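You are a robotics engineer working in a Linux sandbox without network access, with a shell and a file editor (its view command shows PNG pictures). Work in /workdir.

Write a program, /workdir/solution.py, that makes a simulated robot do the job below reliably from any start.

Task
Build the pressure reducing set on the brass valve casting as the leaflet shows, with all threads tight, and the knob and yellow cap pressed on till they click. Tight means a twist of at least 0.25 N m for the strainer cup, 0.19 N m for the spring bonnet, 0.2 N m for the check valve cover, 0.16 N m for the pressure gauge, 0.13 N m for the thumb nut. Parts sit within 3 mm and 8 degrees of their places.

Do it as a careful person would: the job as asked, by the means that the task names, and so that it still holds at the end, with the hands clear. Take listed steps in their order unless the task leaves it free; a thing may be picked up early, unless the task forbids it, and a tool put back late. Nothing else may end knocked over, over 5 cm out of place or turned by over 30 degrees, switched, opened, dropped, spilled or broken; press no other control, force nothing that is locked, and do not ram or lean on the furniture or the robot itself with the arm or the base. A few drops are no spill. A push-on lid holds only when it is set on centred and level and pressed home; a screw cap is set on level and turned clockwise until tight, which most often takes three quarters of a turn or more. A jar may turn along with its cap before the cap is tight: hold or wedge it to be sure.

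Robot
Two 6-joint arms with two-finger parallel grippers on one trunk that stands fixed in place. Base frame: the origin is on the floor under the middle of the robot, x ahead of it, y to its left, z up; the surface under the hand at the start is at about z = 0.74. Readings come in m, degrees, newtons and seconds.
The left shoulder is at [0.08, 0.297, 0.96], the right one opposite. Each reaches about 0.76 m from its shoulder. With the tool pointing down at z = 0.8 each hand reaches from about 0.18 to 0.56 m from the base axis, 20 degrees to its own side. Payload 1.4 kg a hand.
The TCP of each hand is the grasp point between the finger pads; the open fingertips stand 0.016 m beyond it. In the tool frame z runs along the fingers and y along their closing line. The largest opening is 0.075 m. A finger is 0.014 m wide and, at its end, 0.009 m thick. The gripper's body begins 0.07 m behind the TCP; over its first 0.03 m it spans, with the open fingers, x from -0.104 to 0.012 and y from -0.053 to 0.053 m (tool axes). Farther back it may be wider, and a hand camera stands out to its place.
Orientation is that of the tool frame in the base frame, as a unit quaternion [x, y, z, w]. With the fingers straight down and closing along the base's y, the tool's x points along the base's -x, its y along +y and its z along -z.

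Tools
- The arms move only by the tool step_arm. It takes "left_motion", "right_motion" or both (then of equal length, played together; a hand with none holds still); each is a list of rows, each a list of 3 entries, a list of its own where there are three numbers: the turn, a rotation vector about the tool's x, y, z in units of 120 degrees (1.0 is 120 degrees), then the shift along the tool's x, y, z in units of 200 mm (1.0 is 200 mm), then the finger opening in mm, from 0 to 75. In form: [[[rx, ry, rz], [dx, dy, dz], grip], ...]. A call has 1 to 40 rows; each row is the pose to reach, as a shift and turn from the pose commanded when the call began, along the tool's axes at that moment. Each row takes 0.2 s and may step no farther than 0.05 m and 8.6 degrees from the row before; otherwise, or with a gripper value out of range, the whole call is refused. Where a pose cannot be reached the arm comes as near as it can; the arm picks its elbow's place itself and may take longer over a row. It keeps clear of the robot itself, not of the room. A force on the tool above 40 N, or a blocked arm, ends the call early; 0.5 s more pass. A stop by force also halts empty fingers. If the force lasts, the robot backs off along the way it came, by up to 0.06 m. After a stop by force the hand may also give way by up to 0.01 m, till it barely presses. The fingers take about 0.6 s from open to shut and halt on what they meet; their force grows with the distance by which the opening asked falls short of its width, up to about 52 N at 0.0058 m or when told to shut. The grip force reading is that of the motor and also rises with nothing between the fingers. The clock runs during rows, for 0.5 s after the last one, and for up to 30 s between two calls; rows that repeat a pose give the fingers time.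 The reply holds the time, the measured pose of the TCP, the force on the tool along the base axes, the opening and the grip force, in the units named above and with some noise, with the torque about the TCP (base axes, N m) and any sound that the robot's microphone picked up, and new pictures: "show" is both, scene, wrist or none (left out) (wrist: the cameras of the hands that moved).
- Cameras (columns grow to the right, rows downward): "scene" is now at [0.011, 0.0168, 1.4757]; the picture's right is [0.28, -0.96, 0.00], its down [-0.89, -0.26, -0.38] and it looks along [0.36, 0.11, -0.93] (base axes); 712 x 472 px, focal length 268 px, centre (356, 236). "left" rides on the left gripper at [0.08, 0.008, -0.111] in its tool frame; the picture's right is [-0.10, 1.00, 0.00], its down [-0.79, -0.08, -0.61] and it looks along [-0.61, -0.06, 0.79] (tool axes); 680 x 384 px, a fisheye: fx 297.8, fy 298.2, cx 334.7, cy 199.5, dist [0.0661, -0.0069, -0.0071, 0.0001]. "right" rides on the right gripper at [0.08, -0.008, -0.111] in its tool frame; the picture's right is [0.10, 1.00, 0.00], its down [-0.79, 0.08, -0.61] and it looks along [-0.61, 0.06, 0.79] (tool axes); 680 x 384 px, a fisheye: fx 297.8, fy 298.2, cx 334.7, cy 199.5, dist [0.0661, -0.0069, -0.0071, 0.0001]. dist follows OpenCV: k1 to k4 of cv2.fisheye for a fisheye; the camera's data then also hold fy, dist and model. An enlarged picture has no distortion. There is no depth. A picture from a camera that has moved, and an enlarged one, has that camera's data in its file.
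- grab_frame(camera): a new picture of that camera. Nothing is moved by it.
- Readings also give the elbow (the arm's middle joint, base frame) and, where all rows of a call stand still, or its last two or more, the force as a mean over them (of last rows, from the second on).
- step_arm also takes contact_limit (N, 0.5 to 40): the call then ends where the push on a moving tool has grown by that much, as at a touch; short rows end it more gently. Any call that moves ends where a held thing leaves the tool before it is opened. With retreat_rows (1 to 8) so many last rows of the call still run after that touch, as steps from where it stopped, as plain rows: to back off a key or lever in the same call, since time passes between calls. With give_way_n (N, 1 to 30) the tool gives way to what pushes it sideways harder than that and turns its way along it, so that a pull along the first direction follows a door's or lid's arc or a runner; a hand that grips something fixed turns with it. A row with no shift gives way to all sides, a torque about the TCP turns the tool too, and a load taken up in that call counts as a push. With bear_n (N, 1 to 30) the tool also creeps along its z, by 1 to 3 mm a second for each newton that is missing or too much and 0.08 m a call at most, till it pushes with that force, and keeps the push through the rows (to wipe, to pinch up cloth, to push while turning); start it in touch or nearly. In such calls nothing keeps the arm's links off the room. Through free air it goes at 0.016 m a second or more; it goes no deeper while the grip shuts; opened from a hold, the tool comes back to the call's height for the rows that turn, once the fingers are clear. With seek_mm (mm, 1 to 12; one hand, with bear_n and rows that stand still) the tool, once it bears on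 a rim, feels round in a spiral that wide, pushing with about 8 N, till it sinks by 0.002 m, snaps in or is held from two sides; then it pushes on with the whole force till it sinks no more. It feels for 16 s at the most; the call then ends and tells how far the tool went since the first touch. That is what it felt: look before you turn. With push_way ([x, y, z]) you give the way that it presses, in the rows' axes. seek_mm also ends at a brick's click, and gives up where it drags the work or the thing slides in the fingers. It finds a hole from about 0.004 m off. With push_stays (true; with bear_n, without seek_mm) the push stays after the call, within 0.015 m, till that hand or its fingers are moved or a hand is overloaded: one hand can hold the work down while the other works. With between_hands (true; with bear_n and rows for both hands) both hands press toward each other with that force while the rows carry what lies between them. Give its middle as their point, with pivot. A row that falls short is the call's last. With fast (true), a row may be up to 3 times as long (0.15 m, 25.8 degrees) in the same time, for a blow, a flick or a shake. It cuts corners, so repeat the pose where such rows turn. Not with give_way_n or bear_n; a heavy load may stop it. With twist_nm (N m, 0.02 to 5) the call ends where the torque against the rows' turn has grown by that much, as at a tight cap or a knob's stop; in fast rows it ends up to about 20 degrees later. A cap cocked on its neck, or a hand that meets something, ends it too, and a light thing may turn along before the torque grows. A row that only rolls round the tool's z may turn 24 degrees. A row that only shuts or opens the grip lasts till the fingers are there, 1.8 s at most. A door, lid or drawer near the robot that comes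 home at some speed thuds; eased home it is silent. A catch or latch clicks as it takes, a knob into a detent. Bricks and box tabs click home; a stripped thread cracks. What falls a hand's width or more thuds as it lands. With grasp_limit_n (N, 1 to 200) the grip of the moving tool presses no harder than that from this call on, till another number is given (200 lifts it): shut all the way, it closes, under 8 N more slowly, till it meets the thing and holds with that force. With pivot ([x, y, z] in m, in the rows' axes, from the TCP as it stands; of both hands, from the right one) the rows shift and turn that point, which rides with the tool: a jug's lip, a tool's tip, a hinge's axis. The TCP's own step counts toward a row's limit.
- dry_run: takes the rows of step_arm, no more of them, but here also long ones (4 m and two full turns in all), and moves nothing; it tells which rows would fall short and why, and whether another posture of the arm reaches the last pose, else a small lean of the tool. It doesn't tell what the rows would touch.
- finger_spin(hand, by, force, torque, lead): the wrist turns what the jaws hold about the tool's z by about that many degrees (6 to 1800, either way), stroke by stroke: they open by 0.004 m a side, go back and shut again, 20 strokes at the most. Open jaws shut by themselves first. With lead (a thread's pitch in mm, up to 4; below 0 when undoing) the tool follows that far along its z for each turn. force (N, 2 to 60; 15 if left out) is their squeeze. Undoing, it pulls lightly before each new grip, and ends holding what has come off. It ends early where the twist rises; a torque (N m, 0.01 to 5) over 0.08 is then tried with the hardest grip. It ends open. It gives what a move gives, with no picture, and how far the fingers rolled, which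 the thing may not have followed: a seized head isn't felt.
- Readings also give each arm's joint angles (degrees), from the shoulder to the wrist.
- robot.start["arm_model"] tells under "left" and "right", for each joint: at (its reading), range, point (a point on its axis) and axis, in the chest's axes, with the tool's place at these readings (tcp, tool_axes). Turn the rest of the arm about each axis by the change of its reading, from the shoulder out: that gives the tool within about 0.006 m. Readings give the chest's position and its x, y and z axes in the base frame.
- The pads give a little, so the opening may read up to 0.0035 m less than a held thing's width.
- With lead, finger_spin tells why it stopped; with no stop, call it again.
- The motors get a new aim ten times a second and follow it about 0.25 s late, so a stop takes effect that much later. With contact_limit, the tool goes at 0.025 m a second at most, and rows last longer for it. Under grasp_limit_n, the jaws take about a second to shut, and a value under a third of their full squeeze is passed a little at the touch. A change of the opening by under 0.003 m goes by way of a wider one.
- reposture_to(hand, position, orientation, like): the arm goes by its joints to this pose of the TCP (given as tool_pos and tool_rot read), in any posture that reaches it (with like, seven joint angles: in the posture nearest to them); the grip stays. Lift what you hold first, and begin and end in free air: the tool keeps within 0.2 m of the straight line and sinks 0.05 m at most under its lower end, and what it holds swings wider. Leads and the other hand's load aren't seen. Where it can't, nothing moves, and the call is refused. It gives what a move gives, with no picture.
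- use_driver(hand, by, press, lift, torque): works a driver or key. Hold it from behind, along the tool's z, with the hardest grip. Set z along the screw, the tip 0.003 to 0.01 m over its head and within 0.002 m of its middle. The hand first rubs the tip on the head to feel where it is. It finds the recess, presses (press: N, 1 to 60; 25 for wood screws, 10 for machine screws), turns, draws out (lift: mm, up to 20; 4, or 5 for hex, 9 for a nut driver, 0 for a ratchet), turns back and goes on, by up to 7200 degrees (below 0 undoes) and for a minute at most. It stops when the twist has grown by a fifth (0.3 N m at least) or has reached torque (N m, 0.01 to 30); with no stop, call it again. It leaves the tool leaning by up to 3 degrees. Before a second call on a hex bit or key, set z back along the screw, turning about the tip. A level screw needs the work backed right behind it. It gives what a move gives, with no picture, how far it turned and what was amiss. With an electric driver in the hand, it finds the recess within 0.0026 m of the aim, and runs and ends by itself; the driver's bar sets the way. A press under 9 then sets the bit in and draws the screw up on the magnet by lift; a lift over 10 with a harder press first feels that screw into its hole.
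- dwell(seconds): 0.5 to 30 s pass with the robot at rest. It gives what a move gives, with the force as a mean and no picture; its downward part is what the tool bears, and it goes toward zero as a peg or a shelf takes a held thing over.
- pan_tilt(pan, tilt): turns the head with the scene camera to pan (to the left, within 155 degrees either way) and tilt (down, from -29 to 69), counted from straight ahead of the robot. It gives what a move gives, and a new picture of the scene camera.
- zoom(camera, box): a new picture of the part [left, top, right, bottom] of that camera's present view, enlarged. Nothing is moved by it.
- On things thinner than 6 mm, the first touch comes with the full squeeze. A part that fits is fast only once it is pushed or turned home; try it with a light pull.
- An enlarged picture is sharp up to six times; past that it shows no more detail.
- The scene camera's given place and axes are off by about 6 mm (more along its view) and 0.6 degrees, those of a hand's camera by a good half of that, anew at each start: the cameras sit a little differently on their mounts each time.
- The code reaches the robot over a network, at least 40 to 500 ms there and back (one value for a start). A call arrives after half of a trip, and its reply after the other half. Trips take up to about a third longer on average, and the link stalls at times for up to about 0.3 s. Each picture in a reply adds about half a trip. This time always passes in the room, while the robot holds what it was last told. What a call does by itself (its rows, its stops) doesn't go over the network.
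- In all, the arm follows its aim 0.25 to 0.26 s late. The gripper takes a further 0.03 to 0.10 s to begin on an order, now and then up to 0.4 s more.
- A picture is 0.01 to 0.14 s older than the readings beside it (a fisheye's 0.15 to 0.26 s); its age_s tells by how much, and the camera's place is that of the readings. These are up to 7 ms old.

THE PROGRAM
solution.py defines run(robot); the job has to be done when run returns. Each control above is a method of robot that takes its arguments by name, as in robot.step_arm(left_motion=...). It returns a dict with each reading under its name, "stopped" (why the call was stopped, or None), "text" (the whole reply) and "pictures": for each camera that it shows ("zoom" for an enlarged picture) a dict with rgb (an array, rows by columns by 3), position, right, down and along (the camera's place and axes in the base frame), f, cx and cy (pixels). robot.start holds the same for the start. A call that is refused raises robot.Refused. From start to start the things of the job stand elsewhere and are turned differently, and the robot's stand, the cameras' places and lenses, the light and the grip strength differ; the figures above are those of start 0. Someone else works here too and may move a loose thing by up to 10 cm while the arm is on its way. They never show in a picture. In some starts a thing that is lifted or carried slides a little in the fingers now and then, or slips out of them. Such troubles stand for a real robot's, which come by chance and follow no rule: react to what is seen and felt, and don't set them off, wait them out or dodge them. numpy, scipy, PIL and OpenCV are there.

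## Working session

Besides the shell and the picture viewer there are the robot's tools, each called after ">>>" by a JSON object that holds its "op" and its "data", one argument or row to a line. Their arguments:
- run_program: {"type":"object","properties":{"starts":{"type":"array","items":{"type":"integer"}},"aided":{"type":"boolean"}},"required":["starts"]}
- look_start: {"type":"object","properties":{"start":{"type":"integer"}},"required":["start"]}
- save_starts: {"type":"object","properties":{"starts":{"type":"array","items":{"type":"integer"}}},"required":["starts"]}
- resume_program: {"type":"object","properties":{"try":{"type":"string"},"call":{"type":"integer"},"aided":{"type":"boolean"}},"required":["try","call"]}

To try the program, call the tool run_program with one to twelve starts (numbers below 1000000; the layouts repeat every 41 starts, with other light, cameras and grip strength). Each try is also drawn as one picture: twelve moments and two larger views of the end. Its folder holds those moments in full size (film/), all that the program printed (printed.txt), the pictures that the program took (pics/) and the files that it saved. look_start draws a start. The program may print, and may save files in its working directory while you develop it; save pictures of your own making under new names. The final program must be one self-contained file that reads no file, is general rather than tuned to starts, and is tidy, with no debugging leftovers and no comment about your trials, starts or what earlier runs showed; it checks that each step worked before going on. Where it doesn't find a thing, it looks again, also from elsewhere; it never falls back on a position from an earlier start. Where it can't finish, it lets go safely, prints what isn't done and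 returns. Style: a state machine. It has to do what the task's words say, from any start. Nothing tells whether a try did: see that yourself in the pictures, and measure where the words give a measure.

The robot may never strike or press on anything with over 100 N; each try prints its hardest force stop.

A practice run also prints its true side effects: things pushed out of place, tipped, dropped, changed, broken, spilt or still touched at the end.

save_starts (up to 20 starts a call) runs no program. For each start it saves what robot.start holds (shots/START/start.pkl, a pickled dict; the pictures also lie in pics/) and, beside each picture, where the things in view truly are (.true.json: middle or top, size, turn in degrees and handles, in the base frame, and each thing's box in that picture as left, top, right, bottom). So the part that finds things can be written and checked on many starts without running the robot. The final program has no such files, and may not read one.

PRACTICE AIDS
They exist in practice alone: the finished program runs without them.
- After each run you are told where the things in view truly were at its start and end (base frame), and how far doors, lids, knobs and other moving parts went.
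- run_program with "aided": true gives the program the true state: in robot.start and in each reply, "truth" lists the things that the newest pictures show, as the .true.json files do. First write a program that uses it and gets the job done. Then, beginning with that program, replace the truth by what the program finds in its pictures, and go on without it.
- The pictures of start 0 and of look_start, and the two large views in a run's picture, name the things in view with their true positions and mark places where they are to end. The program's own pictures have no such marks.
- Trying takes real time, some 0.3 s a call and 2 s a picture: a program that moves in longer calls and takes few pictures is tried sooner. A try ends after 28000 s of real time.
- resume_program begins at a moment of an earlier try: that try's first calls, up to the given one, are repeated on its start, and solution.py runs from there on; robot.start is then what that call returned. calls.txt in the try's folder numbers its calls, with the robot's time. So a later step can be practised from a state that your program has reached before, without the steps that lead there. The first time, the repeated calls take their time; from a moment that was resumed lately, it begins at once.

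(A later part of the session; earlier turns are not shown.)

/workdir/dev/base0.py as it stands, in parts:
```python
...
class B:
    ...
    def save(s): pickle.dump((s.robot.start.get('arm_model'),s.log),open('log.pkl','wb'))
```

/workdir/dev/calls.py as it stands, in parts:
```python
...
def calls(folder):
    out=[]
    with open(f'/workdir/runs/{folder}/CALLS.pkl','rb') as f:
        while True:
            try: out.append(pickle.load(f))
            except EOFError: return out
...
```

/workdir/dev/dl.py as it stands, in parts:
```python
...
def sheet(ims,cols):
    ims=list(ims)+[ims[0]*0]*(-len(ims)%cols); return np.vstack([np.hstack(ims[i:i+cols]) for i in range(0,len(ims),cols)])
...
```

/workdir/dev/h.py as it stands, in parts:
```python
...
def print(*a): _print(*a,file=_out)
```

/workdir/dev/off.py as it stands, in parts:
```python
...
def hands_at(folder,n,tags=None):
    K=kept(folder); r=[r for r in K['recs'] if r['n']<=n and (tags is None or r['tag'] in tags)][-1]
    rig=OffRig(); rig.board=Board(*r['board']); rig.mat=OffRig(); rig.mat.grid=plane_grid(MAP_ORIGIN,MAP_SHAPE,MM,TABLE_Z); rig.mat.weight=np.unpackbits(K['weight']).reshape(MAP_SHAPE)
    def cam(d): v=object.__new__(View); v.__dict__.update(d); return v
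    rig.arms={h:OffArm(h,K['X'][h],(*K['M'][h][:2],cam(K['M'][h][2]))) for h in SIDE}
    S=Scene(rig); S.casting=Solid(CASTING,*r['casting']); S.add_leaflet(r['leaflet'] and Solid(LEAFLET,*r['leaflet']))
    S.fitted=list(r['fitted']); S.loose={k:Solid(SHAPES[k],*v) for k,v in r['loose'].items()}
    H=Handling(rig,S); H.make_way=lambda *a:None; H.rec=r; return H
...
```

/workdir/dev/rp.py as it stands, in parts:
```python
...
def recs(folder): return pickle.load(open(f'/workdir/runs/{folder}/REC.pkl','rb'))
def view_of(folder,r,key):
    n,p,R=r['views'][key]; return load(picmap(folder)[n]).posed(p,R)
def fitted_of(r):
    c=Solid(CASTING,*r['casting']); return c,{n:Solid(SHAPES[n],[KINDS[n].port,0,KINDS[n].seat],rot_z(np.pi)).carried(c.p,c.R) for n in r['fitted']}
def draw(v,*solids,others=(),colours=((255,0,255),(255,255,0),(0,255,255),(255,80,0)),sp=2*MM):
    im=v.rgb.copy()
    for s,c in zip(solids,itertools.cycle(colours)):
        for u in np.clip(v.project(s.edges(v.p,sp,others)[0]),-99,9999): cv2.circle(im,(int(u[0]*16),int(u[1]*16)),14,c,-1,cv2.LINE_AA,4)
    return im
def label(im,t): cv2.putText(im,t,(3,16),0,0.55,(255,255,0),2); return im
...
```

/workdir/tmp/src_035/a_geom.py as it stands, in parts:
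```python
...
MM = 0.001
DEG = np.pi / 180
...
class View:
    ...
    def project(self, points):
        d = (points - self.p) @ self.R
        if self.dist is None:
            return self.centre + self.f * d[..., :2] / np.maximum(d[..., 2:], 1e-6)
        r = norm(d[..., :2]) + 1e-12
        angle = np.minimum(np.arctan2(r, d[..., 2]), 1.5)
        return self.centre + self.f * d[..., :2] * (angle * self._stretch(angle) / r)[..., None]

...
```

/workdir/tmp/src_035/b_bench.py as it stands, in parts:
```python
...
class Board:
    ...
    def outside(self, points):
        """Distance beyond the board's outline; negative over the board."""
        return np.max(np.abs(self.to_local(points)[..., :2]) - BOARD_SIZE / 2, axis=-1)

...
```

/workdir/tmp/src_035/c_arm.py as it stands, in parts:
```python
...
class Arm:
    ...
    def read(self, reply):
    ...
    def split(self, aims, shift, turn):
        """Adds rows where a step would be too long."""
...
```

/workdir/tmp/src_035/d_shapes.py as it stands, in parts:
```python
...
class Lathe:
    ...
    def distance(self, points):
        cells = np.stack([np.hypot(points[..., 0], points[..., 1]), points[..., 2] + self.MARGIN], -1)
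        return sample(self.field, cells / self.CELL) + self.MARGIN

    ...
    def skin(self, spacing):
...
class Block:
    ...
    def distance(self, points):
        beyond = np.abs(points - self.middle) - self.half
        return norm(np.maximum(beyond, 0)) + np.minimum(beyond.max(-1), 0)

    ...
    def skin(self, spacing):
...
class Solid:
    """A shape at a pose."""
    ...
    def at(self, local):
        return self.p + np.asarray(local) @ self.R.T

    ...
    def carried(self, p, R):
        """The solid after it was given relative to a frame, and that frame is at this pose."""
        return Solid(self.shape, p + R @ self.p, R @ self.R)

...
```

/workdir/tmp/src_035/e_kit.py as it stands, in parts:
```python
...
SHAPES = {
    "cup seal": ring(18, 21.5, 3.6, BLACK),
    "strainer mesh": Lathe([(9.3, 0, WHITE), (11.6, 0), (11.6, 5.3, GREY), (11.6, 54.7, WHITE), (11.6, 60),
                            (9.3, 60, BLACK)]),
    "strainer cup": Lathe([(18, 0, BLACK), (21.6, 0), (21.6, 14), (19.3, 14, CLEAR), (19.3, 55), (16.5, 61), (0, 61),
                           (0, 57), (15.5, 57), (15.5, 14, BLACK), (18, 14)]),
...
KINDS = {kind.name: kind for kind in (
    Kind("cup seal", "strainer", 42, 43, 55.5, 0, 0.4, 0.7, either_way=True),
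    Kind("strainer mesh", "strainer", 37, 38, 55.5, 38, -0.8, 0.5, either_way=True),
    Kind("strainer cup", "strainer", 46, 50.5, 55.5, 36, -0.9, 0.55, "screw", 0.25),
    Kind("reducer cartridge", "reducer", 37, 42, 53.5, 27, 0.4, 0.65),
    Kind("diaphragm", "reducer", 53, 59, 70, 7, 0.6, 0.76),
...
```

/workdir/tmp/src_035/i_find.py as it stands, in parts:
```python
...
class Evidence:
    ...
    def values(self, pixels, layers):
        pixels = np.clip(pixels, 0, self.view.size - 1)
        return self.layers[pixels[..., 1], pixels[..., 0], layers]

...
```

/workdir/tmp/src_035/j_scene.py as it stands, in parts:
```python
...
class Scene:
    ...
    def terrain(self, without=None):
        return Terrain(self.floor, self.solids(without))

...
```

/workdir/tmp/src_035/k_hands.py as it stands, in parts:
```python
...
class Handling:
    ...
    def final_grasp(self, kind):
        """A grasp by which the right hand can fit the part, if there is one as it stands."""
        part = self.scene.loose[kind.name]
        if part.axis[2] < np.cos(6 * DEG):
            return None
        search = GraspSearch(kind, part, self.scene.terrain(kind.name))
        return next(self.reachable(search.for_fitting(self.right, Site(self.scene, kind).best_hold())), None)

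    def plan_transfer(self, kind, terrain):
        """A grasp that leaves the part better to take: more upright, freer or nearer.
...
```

```bash
cd /workdir && cat src/h_rig.py; cat src/f_hand.py | head -80
```

```text
# ---------------------------------------------------------------- cameras and arms together

HOME = {"left": np.array([0.30, 0.36, 0.97]), "right": np.array([0.30, -0.38, 0.97])}
HEAD_POSES = ((0, 62), (-6, 58), (6, 66))


class Rig:
    """The robot with its cameras, calibrated against the bench."""

    def __init__(self, robot):
        self.robot = robot
        self.arms = {hand: Arm(robot, hand) for hand in SIDE}
        self.head_poses = itertools.cycle(HEAD_POSES)
        self.head = self.rise = self.tilt = self.board = self.mat = None

    def swing(self, hand, p, R):
        """A quick move high above the bench."""
        arm = self.arms[hand]
        arm.play_path([arm.solve(p, R)], fast=True)

    def zoom(self, camera, wide, point, half):
        centre = np.clip(wide.project(point), half, wide.size - half)
        reply = self.robot.zoom(camera=camera, box=np.r_[centre - half, centre + half].tolist())
        return View(reply["pictures"]["zoom"])

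    def head_views(self):
        """The head camera's picture and enlarged tiles of it, taken with both arms out of the way."""
        for hand, side in SIDE.items():
            self.swing(hand, np.array([0.1, 0.6 * side, 1.0]), tool_turn(60 * DEG * side))
        if not self.board:
            self.head = dict(zip(("pan", "tilt"), next(self.head_poses)))
        wide = View(self.robot.pan_tilt(**self.head)["pictures"]["scene"])
        tiles = [self.zoom("scene", wide, np.array([x, y, 0.76]), wide.size / 12)
                 for x in (0.25, 0.43, 0.62) for y in (0.40, 0.14, -0.12, -0.38)]
        for hand in SIDE:
            self.swing(hand, HOME[hand], tool_turn(0))
        if not self.board:
            self.board, self.rise, self.tilt = fit_board(tiles)
        wide, *tiles = (view.posed(view.p + UP * self.rise, self.tilt @ view.R) for view in (wide, *tiles))
        self.mat = self.mat or MatMap(tiles)
        return wide, tiles

    def hand_view(self, hand, searches=(5, 3)):
        """A wide picture from a hand; tells too whether it refined what is known of that hand's pose."""
        arm = self.arms[hand]
        arm.rest()
        raw = View(self.robot.grab_frame(camera=hand)["pictures"][hand])
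        guess = arm.place_camera(raw)
        located = self.mat.locate(guess, searches)
        if located:
            arm.learn(guess, *located)
        return arm.place_camera(raw), bool(located)

    def hand_zoom(self, hand, point, half):
        """An enlarged picture round a point."""
        arm = self.arms[hand]
        arm.rest()
        p, R = arm.pose
        wide = arm.camera.posed(p + R @ arm.mount_p, R @ arm.mount_R)
        return arm.place_camera(self.zoom(hand, wide, point, np.clip(half * wide.scale(point), 57, 190)))

    def find_fingers(self, hand):
        arm = self.arms[hand]
        p, R = arm.pose
        view = self.hand_zoom(hand, p + R[:, 2] * 5 * MM, 0.062)
        mount = find_mount(view.posed(arm.mount_p, R.T @ view.R), arm.width)
        if mount is not None:
            arm.mount_p = mount
        return mount is not None

    def calibrate(self, hand):
        """Finds where the hand's camera sits, and where the hand truly is, from pictures of fingers and mat."""
        side, found, fingers = SIDE[hand], 0, False
        stops = ((0.38, 0.40, 0.96, 0, 0), (0.36, 0.36, 0.95, 70, 0), (0.38, 0.30, 0.95, -70, 0),
                 (0.44, 0.30, 0.96, 0, -25), (0.33, 0.08, 0.95, -40, 0), (0.33, 0.44, 0.96, 30, -10),
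                 (0.40, 0.20, 0.95, 30, 0), (0.36, 0.42, 0.95, -35, 0))
        for count, (x, y, z, yaw, pitch) in enumerate(stops):
            if count >= 5 and found >= 3 and fingers:
                break
            self.swing(hand, np.array([x, y * side, z]), tool_turn(yaw * side * DEG, pitch * DEG))
            fingers = fingers or self.find_fingers(hand)
            found += self.hand_view(hand, (36, 8, 3) if found < 3 else (14, 5, 3))[1]
        self.swing(hand, HOME[hand], tool_turn(0))
        if not (found and fingers):
            raise Trouble(f"the {hand} hand's camera could not be calibrated")


# ---------------------------------------------------------------- the gripper

FINGERTIP = 16.5 * MM
FINGER_OUTLINE = np.array([[(5.4, 6.5, -3.2), (5.4, 3.3, 14.8)], [(5.4, 0, 14.8), (-5.0, 0, 14.8)],
                           [(-5.0, 0, 14.8), (-23.2, 0.5, -3.2)]]) * MM


def finger(side):
    """One finger in the tool frame, with its pad on the plane y = 0."""
    levels = [(15.5, -5.2, 3.4), (-5, -25, 7), (-36, -56, 22), (-50, -92, 28), (-62, -92, 28)]
    return Group(*[Hull([(x, side * y, z) for z, back, thick in pair for x in (5.6, back) for y in (0, thick)])
                   for pair in zip(levels, levels[1:])])


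FINGERS = {side: finger(side) for side in (-1, 1)}
PALM = Hull(list(itertools.product((-107, 15), (-56, 56), (-102, -60))))


def fingers_at(p, R, width):
    """The fingers' pieces for a tool pose and an opening in mm."""
    return [Solid(piece.shape, p + R[:, 1] * side * width * MM / 2, R)
            for side, group in FINGERS.items() for piece in group.pieces]


def find_mount(view, width):
    """The camera's true place in the tool frame, from a picture of the open fingers in that frame."""
    share = np.linspace(0.12, 0.88, 14)[:, None]
    line = np.concatenate([a + share * (b - a) for a, b in FINGER_OUTLINE]) + [0, width * MM / 2, 0]
    along = np.repeat(unit(FINGER_OUTLINE[:, 1] - FINGER_OUTLINE[:, 0]), len(share), 0)
    image, pixels = tone(view, 2.0), []
    shifts = np.stack(np.meshgrid(*[np.arange(-70, 71, 2)] * 2), -1).reshape(-1, 1, 2)
    for mirror in ([1, 1, 1], [1, -1, 1]):
        guess = view.project(line * mirror)
        normals = 2 * unit(view.project((line + 1e-4 * along) * mirror) - guess)[:, ::-1] * [1, -1]
        contrast = norm(sample(image, guess + shifts + normals) - sample(image, guess + shifts - normals))
        pixels.append(guess + shifts[np.minimum(contrast, 1.2).mean(1).argmax()])
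    points, tangents = (np.r_[v, v * [1, -1, 1]] for v in (line, along))
    p = gauss_newton(lambda p: (view.posed(p, view.R).project(points) - np.concatenate(pixels)).ravel(),
                     view.p, np.full(3, 1e-5))[0]
    p, met, _ = fit_edges(lambda _: [(lambda p: (view.posed(p, view.R), points), tangents, None)],
                          p, [4 * MM] * 3, np.array([1, 0.6, 0.4]) * MM)
    return p if met > 0.6 and norm(p - view.p) < 14 * MM else None
```

```bash
cd /workdir && rm -f tmp/m.png; cat > tmp/o1.py <<'EOF'
exec(open('/workdir/dev/rp.py').read())
f='035_start84'; R=recs(f); ims=[]
for n in (1405,529,170):
    r=[r for r in R if r['tag']=='port' and r['n']<=n+2][-1]; h=[x for x in R if x['tag']=='held' and x['n']<=r['n']][-1]
    c,b=fitted_of(r); p,Rr,w=r['arms']['right']; held=Solid(SHAPES[h['kind']],*h['held']).carried(p,Rr)
    k=KINDS[h['kind']]
    for rr in (h,r):
        v=view_of(f,rr,'zoom'); im=draw(v,c,held,*list(b.values())[-1:],others=[held],sp=1.5*MM)
        if rr is r:
            u=v.project(c.at([k.port,0,k.mouth])); x0,y0=np.clip(u-[170,70],0,[im.shape[1]-340,im.shape[0]-192]).astype(int); im=im[y0:y0+192,x0:x0+340]
        ims.append(label(cv2.resize(im,(680,384),interpolation=cv2.INTER_CUBIC),f"{rr['n']} {h['kind']}"))
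    print(n,'held',np.round(h['held'][0]*1000,1),'model',np.round(r['models']['right']/DEG,2))
save('m',sheet(ims,2))
EOF
python3 tmp/o1.py; sed -n '/class ArmModel/,/^class Arm:/p;/def place_camera/,/def rows/p' src/c_arm.py | head -130
```

```text
1405 held [-1.7 -0.2 23. ] model [ 0.35  0.25  0.39 -0.4  -1.19 -0.65  0.04  0.1   0.1   0.12 -0.09 -0.02 -0.   -0.05  0.01 -0.03 -0.26  0.31 -0.15  0.07 -1.03 -0.   -0.05  0.03 -0.1  -0.16 -0.12 -0.03]
529 held [-0.9  0.  45.5] model [ 0.38  0.1   0.15 -0.26 -1.19 -0.65  0.05  0.13  0.08  0.   -0.08 -0.03  0.01 -0.06 -0.   -0.09 -0.27  0.29 -0.1   0.08 -0.96  0.01 -0.05  0.04 -0.02 -0.16 -0.13 -0.03]
170 held [-0.2 -0.6 15.9] model [ 0.4   0.11  0.35 -0.33 -1.15 -0.65  0.04  0.09  0.05 -0.   -0.07 -0.04 -0.02 -0.08 -0.04 -0.09 -0.26  0.3  -0.09  0.05 -0.84  0.02 -0.03  0.03 -0.03 -0.14 -0.06 -0.03]
class ArmModel:
    """Learns where the hand truly is from what the motors read.

    Its parameters are joint offsets, flex under weight, play, and the mounts of base and hand.
    """

    SIGMA = np.r_[[0.03] * 6, [0.003] * 4, [0.002] * 6, [0.012, 0.012, 0.004], [0.008] * 3,
                  [0.002] * 3, [0.005] * 3]
    PLAY_GUESS = np.array([-0.06, -0.1, -0.08, -0.17, -0.07, -0.05]) * DEG

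    def __init__(self, hand):
        self.hand = hand
        self.x = np.zeros(len(self.SIGMA))
        self.x[10:16] = self.PLAY_GUESS
        self.info = np.diag(self.SIGMA ** -2.0)
        self.nudge = None

    def weight_torques(self, q):
        p, R, (elbow, wrist, centre) = forward(self.hand, q)
        out, shoulder = heading(q[0]), base_of(self.hand)
        masses = [((shoulder + elbow) / 2, 1.2), ((elbow + wrist) / 2, 1.0), (centre, 0.4),
                  (centre + 0.07 * R[:, 2], 0.8)]
        torques = [sum(9.8 * m * (c - joint) @ out for c, m in masses[k:])
                   for k, joint in enumerate((shoulder, elbow, wrist))]
        return np.array(torques + [-0.55 * np.sin(q[4])])

    def predict(self, x, q, play, torques):
        bent = q + x[:6] + x[10:16] * play
        bent[1:5] += x[6:10] * torques
        p, R, _ = forward(self.hand, bent)
        base, tilt = base_of(self.hand), rot(x[19:22])
        return base + x[16:19] + tilt @ (p + R @ x[22:25] - base), tilt @ R @ rot(x[25:28])

    def pose(self, q, play):
        p, R = self.predict(self.x, q, play, self.weight_torques(q))
        if self.nudge is None:
            return p, R
        where, shift, turn = self.nudge
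        near = np.exp(-(norm(q - where) / 0.7) ** 2)
        return p + near * shift, rot(near * turn) @ R

    def joints(self, p, R, play):
        """The motor angles that put the hand truly at this pose."""
        aim_p, aim_R = p, R
        q = inverse(self.hand, p, R)
        for _ in range(4):
            if np.isnan(q).any():
                q = inverse(self.hand, aim_p - 0.03 * unit(at_height(p - base_of(self.hand), 0)), aim_R)
                if np.isnan(q).any():
                    return q
            read_p, read_R, _ = forward(self.hand, q)
            true_p, true_R = self.pose(q, play)
            aim_p, aim_R = read_p + p - true_p, read_R @ true_R.T @ R
            q = inverse(self.hand, aim_p, aim_R)
        return q

    def learn(self, q, play, p, R, covariance):
        """Takes in a measured pose of the hand; covariance is that of its (shift, turn)."""
        torques, old = self.weight_torques(q), self.x

        def miss(x):
            model_p, model_R = self.predict(x, q, play, torques)
            return np.r_[p - model_p, rotvec(R @ model_R.T)]

        scatter = np.diag(np.r_[[0.6 * MM] * 3, [0.1 * DEG] * 3] ** 2)
        whiten = np.linalg.cholesky(np.linalg.inv(covariance + scatter)).T
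        prior = np.linalg.cholesky(self.info).T
        self.x, self.info = gauss_newton(lambda x: np.r_[whiten @ miss(x), prior @ (x - old)],
                                         old, np.full(len(old), 1e-6))
        rest = scatter @ np.linalg.solve(covariance + scatter, miss(self.x))
        self.nudge = (q, rest[:3], rest[3:])


class Arm:
    def place_camera(self, view):
        """Gives a picture just taken by this hand's camera its true pose."""
        p, R = self.pose
        return view.posed(p + R @ self.mount_p, R @ forward(self.hand, self.q)[1].T @ view.R)

    def learn(self, guess, view, info):
        """Takes in a picture whose pose was guessed as one thing and found to be another."""
        p, R = self.pose
        turn = view.R @ guess.R.T
        lever = turn @ (p - guess.p)
        carry = np.eye(6)
        carry[:3, 3:] = cross(np.eye(3), lever).T
        self.model.learn(self.q, self.play, view.p + lever, turn @ R, carry @ np.linalg.inv(info) @ carry.T)
```

View /workdir/tmp/m.png

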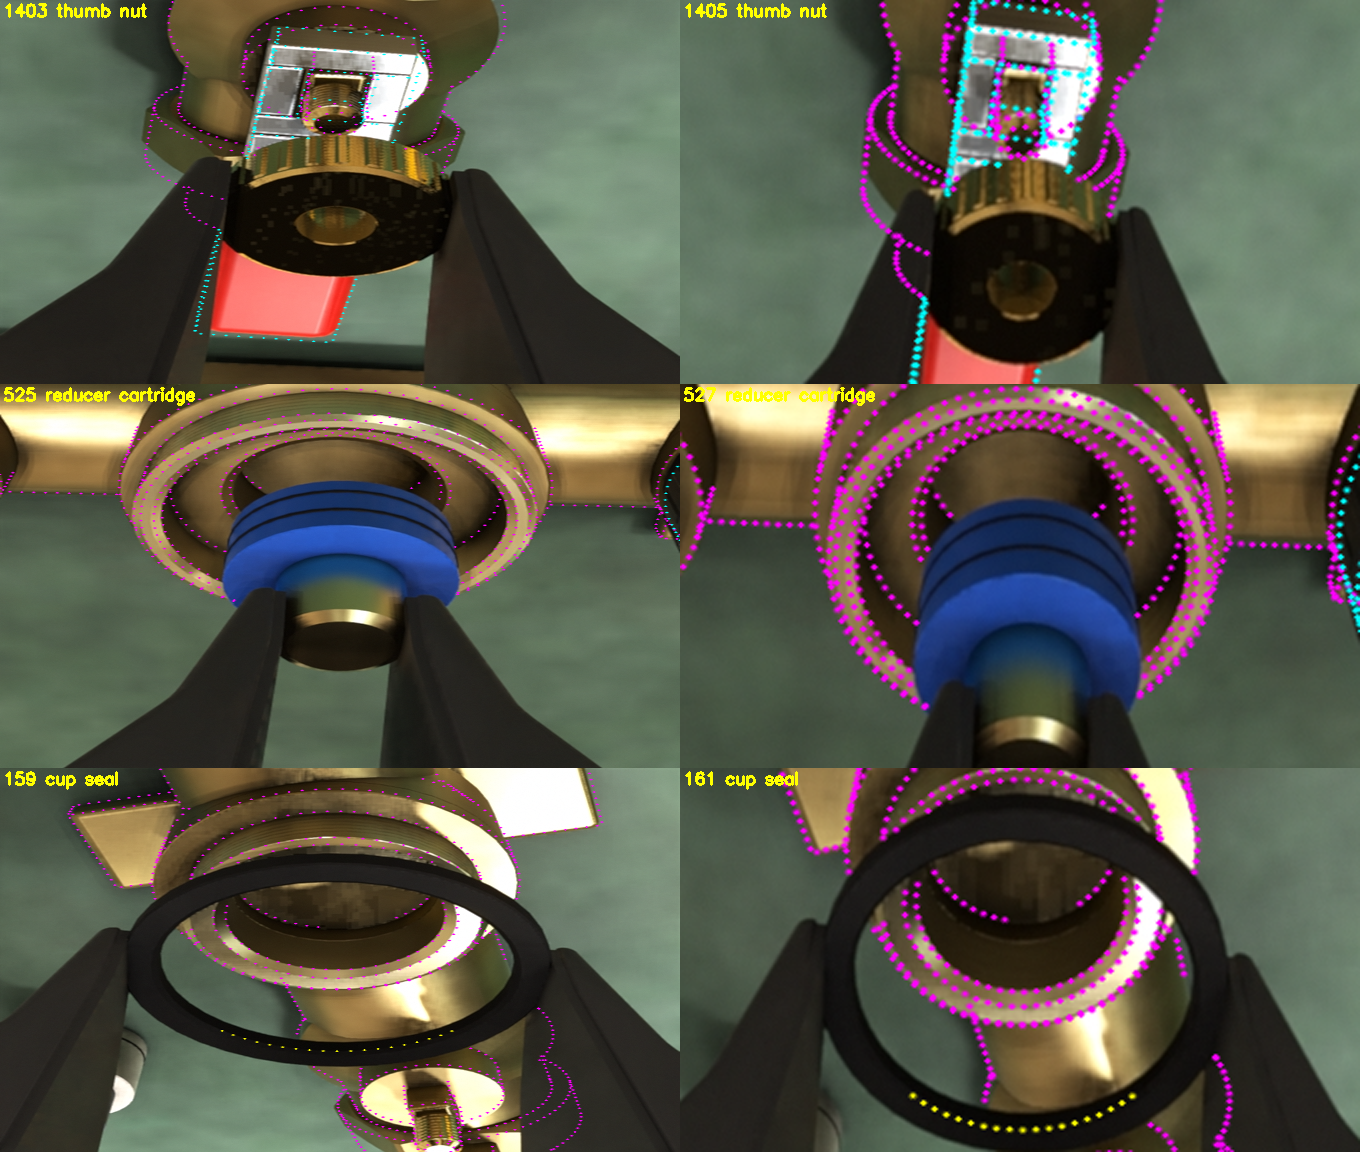

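```bash
cd /workdir && cat dev/calls.py | head -20; cat > tmp/a8.py <<'EOF'
exec(open('/workdir/dev/calls.py').read())
import re,collections
out=collections.defaultdict(list)
for d in sorted(glob.glob('runs/03[1235]_start*')):
    f=d.split('/')[1]; C={c[0]:c for c in calls(f)}; kind=None; L=open(d+'/OUT.txt').read().splitlines()
    for i,l in enumerate(L):
        if l.startswith('=='): kind=l[3:].split(' t ')[0]
        if 'enter' in l and kind in KINDS and KINDS[kind].fix=='screw':
            n=int(l.split(' n ')[-1]); m=re.findall(r'([SE])\[([^\]]*)\]',l)
            if not m: continue
            foot=float(m[-1][1].split()[2]); seek=m[-1][0]=='E'; S=[float(x[1].split()[2]) for x in m if x[0]=='S'][-1]
            while 'right_tool_pos' not in C[n][3]: n-=1
            z0=C[n][3]['right_tool_pos'][2]*1000; k=KINDS[kind]; z=lambda j:foot+C[j][3]['right_tool_pos'][2]*1000-z0-k.start*1000
            rel=None; first=None
            for j in range(n+1,n+12):
                if j not in C: break
                if seek and j==n+1: first=z(j)
                if C[j][1]=='step_arm' and C[j][2]['right_motion'][-1][2]>5: rel=z(j-1); break
            ok='enter True' in l; nxt=L[i+1][:18] if ok else 'not'
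            out[kind].append((f,seek,round(S-k.start*1000,1),round(foot-k.start*1000,1),first and round(first,1),rel and round(rel,1),nxt.strip()))
for kind,v in out.items():
    k=KINDS[kind]; print('##',kind,'gap',round((k.mouth-k.start)*1000,1))
    a=np.array([x[5] for x in v if not x[1] and x[5] is not None]); print('  no seek: release',len(a),np.percentile(a,[0,10,50,90,100]).round(1))
    for x in v:
        if x[1]: print('  ',x[0],'S',x[2],'E',x[3],'relaxed',x[4],'release',x[5],x[6])
EOF
python3 tmp/a8.py
```

```text
exec(open('/workdir/dev/dl.py').read())
def calls(folder):
    out=[]
    with open(f'/workdir/runs/{folder}/CALLS.pkl','rb') as f:
        while True:
            try: out.append(pickle.load(f))
            except EOFError: return out
def q_of(r,h): return inverse(h,np.array(r[h+'_tool_pos']),from_quaternion(r[h+'_tool_rot']))
def steps(folder,h):
    """(n, kind, q0, aim0, aim1, q1, reply, kw) for moves with known aims"""
    C=calls(folder); q=None; out=[]
    for i,(n,k,kw,r,aims) in enumerate(C):
        if h+'_tool_pos' not in r: continue
        q1=q_of(r,h); mine=kw.get('hand')==h or h+'_motion' in kw
        if mine and q is not None and aims and i+1<len(C) and C[i+1][4][h] is not None: out.append((n,k,q,aims[h],C[i+1][4][h],q1,r,kw))
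        q=q1
    return out
## strainer cup gap 5.0
  no seek: release 35 [-4.8 -3.7 -1.   2.7  7.9]
   031_start17 S 1.3 E -1.2 relaxed -0.1 release 1.2 fasten True 11
   031_start18 S 1.9 E -1.8 relaxed 0.3 release 6.6 fasten True 12
   031_start21 S 1.8 E -4.3 relaxed -2.3 release 2.3 fasten True 17
   031_start25 S 4.5 E -3.3 relaxed -1.5 release 1.8 fasten True 11
   031_start27 S 3.4 E -2.6 relaxed -1.8 release -4.7 fasten True 32
   032_start33 S 3.5 E -2.1 relaxed -1.3 release -3.4 fasten True 69
   032_start39 S 1.1 E -1.6 relaxed -0.5 release -0.2 fasten True 20
   032_start70 S 0.8 E -1.3 relaxed -0.2 release 4.5 fasten True 12
   035_start55 S 1.2 E -1.7 relaxed -0.7 release 0.4 fasten True 11
   035_start56 S 0.9 E -0.2 relaxed 0.3 release -4.1 fasten True 12
   035_start57 S 2.5 E 0.6 relaxed 1.5 release 5.4 fasten True 12
   035_start62 S 1.1 E -4.3 relaxed -2.0 release 3.3 fasten True 17
## spring bonnet gap 7.5
  no seek: release 32 [-4.7 -2.7 -0.2  3.4  5.2]
   031_start18 S 2.2 E -0.8 relaxed 1.3 release 5.9 fasten True 14
   031_start26 S 1.7 E 0.3 relaxed 0.9 release -0.5 fasten True 16
   031_start9 S 1.6 E -0.6 relaxed -0.2 release -1.6 fasten True 22
   032_start32 S 1.3 E 1.1 relaxed 1.6 release -1.6 fasten True 18
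   032_start35 S 1.8 E 0.2 relaxed 0.6 release -5.6 fasten True 17
   032_start38 S 1.2 E 0.3 relaxed 1.1 release -1.7 fasten True 16
   032_start40 S 1.4 E -2.6 relaxed -2.2 release -2.8 fasten True 18
   032_start70 S 1.7 E -0.3 relaxed 1.1 release 5.3 fasten True 11
   033_start49 S 1.3 E -0.6 relaxed 0.5 release 0.0 fasten True 16
   033_start52 S 1.9 E 0.5 relaxed 0.8 release -1.5 fasten True 16
   035_start50 S 1.4 E -0.1 relaxed 0.5 release -1.1 fasten True 13
   035_start53 S 1.3 E 0.1 relaxed 0.4 release -0.7 fasten True 17
   035_start54 S 2.3 E 0.7 relaxed 1.9 release -0.7 fasten True 12
   035_start59 S 2.1 E -0.6 relaxed 1.4 release 6.9 fasten True 11
   035_start62 S 1.9 E -2.4 relaxed -0.4 release 4.2 fasten True 16
## check valve cover gap 4.0
  no seek: release 41 [-4.3 -2.4  0.   2.3  3.3]
   031_start3 S 5.1 E -0.3 relaxed 0.1 release -2.1 fasten True -1
   032_start35 S 5.7 E 4.4 relaxed 5.0 release None not
   032_start35 S 7.4 E 6.8 relaxed 7.5 release None not
   032_start35 S 7.6 E 2.7 relaxed 3.9 release None not
   032_start35 S 2.8 E 2.6 relaxed 3.5 release None not
   032_start35 S 9.0 E 4.7 relaxed 5.2 release None not
   032_start35 S 4.7 E 1.2 relaxed 2.1 release 2.8 fasten True -9
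   032_start38 S 4.8 E -0.9 relaxed -0.8 release -2.7 fasten True -1
   035_start55 S 0.6 E -4.2 relaxed -2.8 release -3.4 fasten True 85
   035_start60 S 5.0 E -0.3 relaxed -0.1 release 0.1 fasten True 90
## pressure gauge gap 7.0
  no seek: release 40 [-5.  -4.  -1.8  1.4  5.1]
   031_start21 S 1.2 E -5.6 relaxed -4.1 release 0.2 fasten True 12
   032_start31 S 7.6 E 6.2 relaxed 7.0 release None not
   032_start34 S 2.0 E -6.4 relaxed -4.9 release -4.2 fasten True -3
   032_start37 S 1.9 E -3.6 relaxed -2.5 release -3.5 fasten True 10
   032_start38 S 8.4 E 7.7 relaxed 8.4 release None not
   032_start38 S 1.2 E -0.6 relaxed -0.1 release -2.1 fasten True 11
   033_start61 S 4.8 E 2.8 relaxed 4.5 release -3.0 fasten True 18
   035_start50 S 1.7 E -2.2 relaxed -1.3 release -1.6 fasten True 10
## thumb nut gap 3.6
  no seek: release 34 [-4.5 -2.6 -0.4  1.5  2.6]
   031_start17 S 2.1 E 1.6 relaxed 2.7 release None not
   031_start17 S 2.3 E 1.5 relaxed 2.7 release None not
   031_start28 S 1.8 E -4.6 relaxed -2.5 release -3.5 fasten True 13
   032_start37 S 2.5 E -3.2 relaxed -2.6 release -4.1 fasten True 83
   032_start39 S 3.4 E -2.8 relaxed -1.6 release -3.1 fasten True 85
   033_start45 S 0.8 E -4.2 relaxed -3.7 release -4.5 fasten True 98
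   033_start46 S 3.1 E -3.0 relaxed -1.2 release -2.9 fasten True 11
   033_start47 S 1.8 E -4.6 relaxed -3.0 release -7.3 fasten True 10
   033_start49 S 1.2 E -4.4 relaxed -3.0 release -3.1 fasten True 10
   033_start61 S 1.8 E -4.1 relaxed -3.7 release -4.5 fasten False -
   035_start56 S 3.3 E -1.5 relaxed -0.6 release -5.4 fasten True 95
   035_start59 S 2.6 E -6.0 relaxed -3.5 release -4.0 fasten True 14
   035_start62 S 1.9 E -5.7 relaxed -3.6 release -5.6 fasten True 11
   035_start84 S 2.0 E 1.6 relaxed 2.5 release None not
   035_start84 S 2.1 E 0.9 relaxed 2.3 release 3.6 fasten False 9
```

```bash
cd /workdir && cat dev/off.py; cat > tmp/a9.py <<'EOF'
exec(open('/workdir/dev/off.py').read())
f='035_start84'
for n in (91,116,141):
    H=hands_at(f,n,('look',)); k=KINDS['cup seal']; S=H.scene; p=S.loose[k.name]
    print(n,p.p,p.axis,'outside',S.board.outside(p.middle),H.final_grasp(k) is not None,H.plan_transfer(k,S.terrain(k.name)) is not None)
    print('  near',[(nm,round(q.distance(p.skin(3*MM)[0]).min()*1000)) for nm,q in S.loose.items() if q is not p and q.distance(p.skin(3*MM)[0]).min()<0.05],[round(q.distance(p.skin(3*MM)[0]).min()*1000) for q in S.pegs])
EOF
python3 tmp/a9.py; cat src/g_plan.py | sed -n '/^class GraspSearch/,/^def places/p'
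```

```text
"""offline planning: hands_at(folder, n) gives a Handling as it stood at call n"""
exec(open('/workdir/dev/rp.py').read())
class OffArm(Arm):
    def __init__(s,hand,x=None,mount=None):
        s.hand=hand; s.model=ArmModel(hand); s.play=np.zeros(6); s.grip=s.width=75.; s.aim=None
        if x is not None: s.model.x=x.copy()
        s.q=inverse(hand,HOME[hand],tool_turn(0)); s.mount_p,s.mount_R,s.camera=mount
    def blocked(s,postures):
        cloud=gripper_cloud(0,40)[::2]
        return np.array([BODY.distance(placed(cloud,*s.model.pose(q,s.play))).min()<-0.004 for q in postures])
class OffRig: pass
def kept(folder):
    fn=f'/workdir/keep/{folder}.pkl'
    if not os.path.exists(fn):
        n,wide,T=next(head_sets(folder)); weight=MatMap(T).weight>0
        C={c[0]:c[3] for c in calls(folder)}; R=recs(folder); X={}; M={}
        for h in SIDE:
            m=ArmModel(h); last=None
            for r in R[1:]:
                if 'models' in r: m.x=r['models'][h]; continue
                k=max(k for k in C if k<=r['n'] and h+'_tool_pos' in C[k]); q=q_of(C[k],h)
                if last is None or norm(q-last)>0.05: m.learn(q,np.zeros(6),*r['arms'][h][:2],np.diag([1e-6]*3+[1e-5]*3)); last=q
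            X[h]=m.x; cam=load(f'/workdir/start0/pics/000_{h}.png'); cam.rgb=None
            r0=dict(left=([0.3057,0.2506,0.9742],[0,1,.003,.002]),right=([0.2697,-0.0334,0.9759],[-.003,1,.004,-.001]))[h]; p,Rr=np.array(r0[0]),from_quaternion(r0[1])
            M[h]=(Rr.T@(cam.p-p),Rr.T@cam.R,cam.__dict__)
        pickle.dump(dict(weight=np.packbits(weight),X=X,M=M,recs=R),open(fn,'wb'))
    return pickle.load(open(fn,'rb'))
def hands_at(folder,n,tags=None):
    K=kept(folder); r=[r for r in K['recs'] if r['n']<=n and (tags is None or r['tag'] in tags)][-1]
    rig=OffRig(); rig.board=Board(*r['board']); rig.mat=OffRig(); rig.mat.grid=plane_grid(MAP_ORIGIN,MAP_SHAPE,MM,TABLE_Z); rig.mat.weight=np.unpackbits(K['weight']).reshape(MAP_SHAPE)
    def cam(d): v=object.__new__(View); v.__dict__.update(d); return v
    rig.arms={h:OffArm(h,K['X'][h],(*K['M'][h][:2],cam(K['M'][h][2]))) for h in SIDE}
    S=Scene(rig); S.casting=Solid(CASTING,*r['casting']); S.add_leaflet(r['leaflet'] and Solid(LEAFLET,*r['leaflet']))
    S.fitted=list(r['fitted']); S.loose={k:Solid(SHAPES[k],*v) for k,v in r['loose'].items()}
    H=Handling(rig,S); H.make_way=lambda *a:None; H.rec=r; return H
def plan_pic(H,stances=(),solids=()):
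    S=H.scene; T=S.terrain(); h=np.maximum(T.floor,T.things); im=cv2.applyColorMap(np.clip((h-.73)/.14*255,0,255).astype(np.uint8),cv2.COLORMAP_VIRIDIS)[...,::-1].copy()
    for s in stances:
        c=placed(gripper_cloud(round(s.width),round(s.opening)),s.p,s.R); i,j=cells_of(c); im[i,j]=np.where(c[:,2:]<.8,(255,0,0),(255,200,200))
    for s in solids: im[cells_of(s.skin(2*MM)[0])]=(255,255,255)
    return np.ascontiguousarray(im[::-1,::-1])
def say(g): return g and f'{g.arm.hand[0]} c {g.cost:.1f} lean {g.lean/DEG:.0f} yaw {azimuth(g.R[:,1])/DEG-90:.0f} pitch {np.arctan2(g.R[2,0],-g.R[2,2])/DEG:.0f} p {g.p*1000} open {g.opening:.0f}'
91 [ 0.35 -0.04  0.75] [-0. -0.  1.] outside -0.04934480324176596 False False
  near [('strainer mesh', 30), ('diaphragm', 30), ('fibre washer', 29), ('spring bonnet', 30), ('strainer cup', 30), ('setting knob', 30), ('check valve cover', 30), ('test point cap', 30), ('coil spring', 30), ('reducer cartridge', 30), ('thumb nut', 24), ('pressure gauge', 30), ('slip ring', 29), ('check valve', 30), ('spring plate', 30)] [30, 30, 30, 30, 30, 30, 142, 183]
116 [ 0.35 -0.04  0.75] [-0. -0.  1.] outside -0.04858460919981494 True True
  near [('strainer mesh', 30), ('diaphragm', 30), ('fibre washer', 30), ('spring bonnet', 30), ('strainer cup', 30), ('setting knob', 30), ('check valve cover', 30), ('test point cap', 30), ('coil spring', 30), ('reducer cartridge', 30), ('thumb nut', 25), ('pressure gauge', 30), ('slip ring', 29), ('check valve', 30), ('spring plate', 30)] [30, 30, 30, 30, 30, 30, 142, 184]
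141 [ 0.35 -0.04  0.75] [-0. -0.  1.] outside -0.04833813081550635 True True
  near [('strainer mesh', 30), ('diaphragm', 30), ('fibre washer', 30), ('spring bonnet', 30), ('strainer cup', 30), ('setting knob', 30), ('check valve cover', 30), ('test point cap', 30), ('coil spring', 30), ('reducer cartridge', 30), ('thumb nut', 24), ('pressure gauge', 30), ('slip ring', 28), ('check valve', 30), ('spring plate', 30)] [30, 30, 30, 30, 30, 30, 143, 184]
class GraspSearch:
    """The ways to take one part where it lies."""

    def __init__(self, kind, part, terrain):
        self.kind, self.part, self.terrain = kind, part, terrain
        self.own = Terrain(np.float32(0), [part])

    def at_lean(self, arms, lean, later=None):
        """Grasps with the tool at this lean against the part's axis.

        later is the tool's pitch when it puts the part down; without one, the grasps are for fitting.
        """
        R = self.part.R @ np.array([tool_turn(turn, lean) for turn in
                                    np.arange(0, 360, 7.5 if self.kind.round else 180) * DEG])
        pitch = pitch_of(R)
        sound = (np.abs(R[:, 2, 1]) < 0.3) & (pitch > LEAN_LIMITS[0] - 3 * DEG) & (pitch < LEAN_LIMITS[1] + 3 * DEG)
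        R, tilt = R[sound], np.abs(pitch[sound]) / (30 * DEG) + 5 * np.abs(R[sound, 2, 1])
        for cost, point, depth, width in pinches(self.kind, lean, later is None) if sound.any() else ():
            if later is not None:
                lowest = [np.min(cloud @ tool_turn(0, later)[2]) for cloud in
                          (pinched(self.kind, lean, point, depth), gripper_cloud(0, 0))]
                cost += max(lowest[0] - lowest[1] - MM, 0) / MM
            p = self.part.at(point) - R[:, :, 2] * (FINGERTIP - depth)
            for arm in arms:
                costs = cost + tilt + strain(arm, p, R)
                costs += 2 * blocked_view(self.terrain, arm, p + UP * 0.04, R, self.part.middle + UP * 5 * MM)
                for k in np.flatnonzero(np.isfinite(costs)):
                    yield costs[k], partial(self.openings, arm, p[k], R[k], round(width / MM), lean)

    def openings(self, arm, p, R, width, lean):
        widest = max(width + 8, round(self.kind.diameter / MM) + 14)
        for opening in {min(wish, 74) for wish in (width + 8, width + 16, widest)}:
            cost = self.terrain.crowding(placed(gripper_cloud(width, opening), p, R))
            if np.isfinite(cost):
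                cost += self.own.crowding(placed(gripper_cloud(opening, opening), p, R)) / 2
                yield cost + opening * 1e-3, Stance(arm, p, R, width, opening, lean)

    def for_fitting(self, arm, hold):
        """Grasps, the best first, that give this hold of the part."""
        grasps = best_first(self.at_lean([arm], round(lean_of(hold), 3)), 7)
        return (grasp for grasp in grasps if self.kind.round or (grasp.R @ hold.R)[:, 0] @ self.part.R[:, 0] > 0)

    def for_turning(self, arms, lie):
        """Grasps, the best first, from which the part can be put down in this one of its lies."""
        nodes, (tilt, slack) = [], self.kind.lies[lie]
        for lean in np.arange(-180, 180, 6) * DEG:
            pitch, rest = rest_pitch(self.kind, lean, tilt)
            if rest <= slack + 0.1 * DEG:
                nodes.append((rest / (4 * DEG) + abs(pitch) / (12 * DEG), partial(self.at_lean, arms, lean, pitch)))
        if self.kind.round and max(abs(np.cos(tilt)), abs(self.part.axis[2])) < 0.3 and self.kind.height < 66 * MM:
            nodes.append((12, partial(self.by_ends, arms)))
        return best_first(nodes, 30)

    def by_ends(self, arms):
        """Grasps of a round part on its side, with a finger at each end."""
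        part, width = self.part, round(self.kind.height / MM)
        for side, pitch, aside in itertools.product((-1, 1), np.radians([0, 15, -15, 30, -30]), (0, 3 * MM)):
            R = tool_turn(azimuth(part.axis) + side * np.pi / 2, pitch)
            R = rot_between(R[:, 1], -side * part.axis) @ R
            p = part.middle - R[:, 2] * (FINGERTIP - 0.2 * self.kind.diameter) - R[:, 0] * aside
            for arm in arms:
                yield (abs(pitch) / (15 * DEG) + aside / (2 * MM) + strain(arm, p, R),
                       partial(self.openings, arm, p, R, width, np.pi / 2))


def rest_pitch(kind, lean, tilt):
    """The tool's pitch for putting down, to rest at this tilt, a part held at this lean; and how far it then tips."""
    wishes = wrap(lean + np.array([-1, 1]) * tilt)
    pitches = np.clip(wishes, LEAN_LIMITS[0], LEAN_LIMITS[1] + 6 * DEG * kind.top_heavy)
    best = np.argmin(np.abs(wishes - pitches) + 0.01 * np.abs(pitches))
    return pitches[best], abs(wishes[best] - pitches[best])


def places(kind, arm, held, width, lie, terrain, spots, afterwards=lambda p, R: 0):
```

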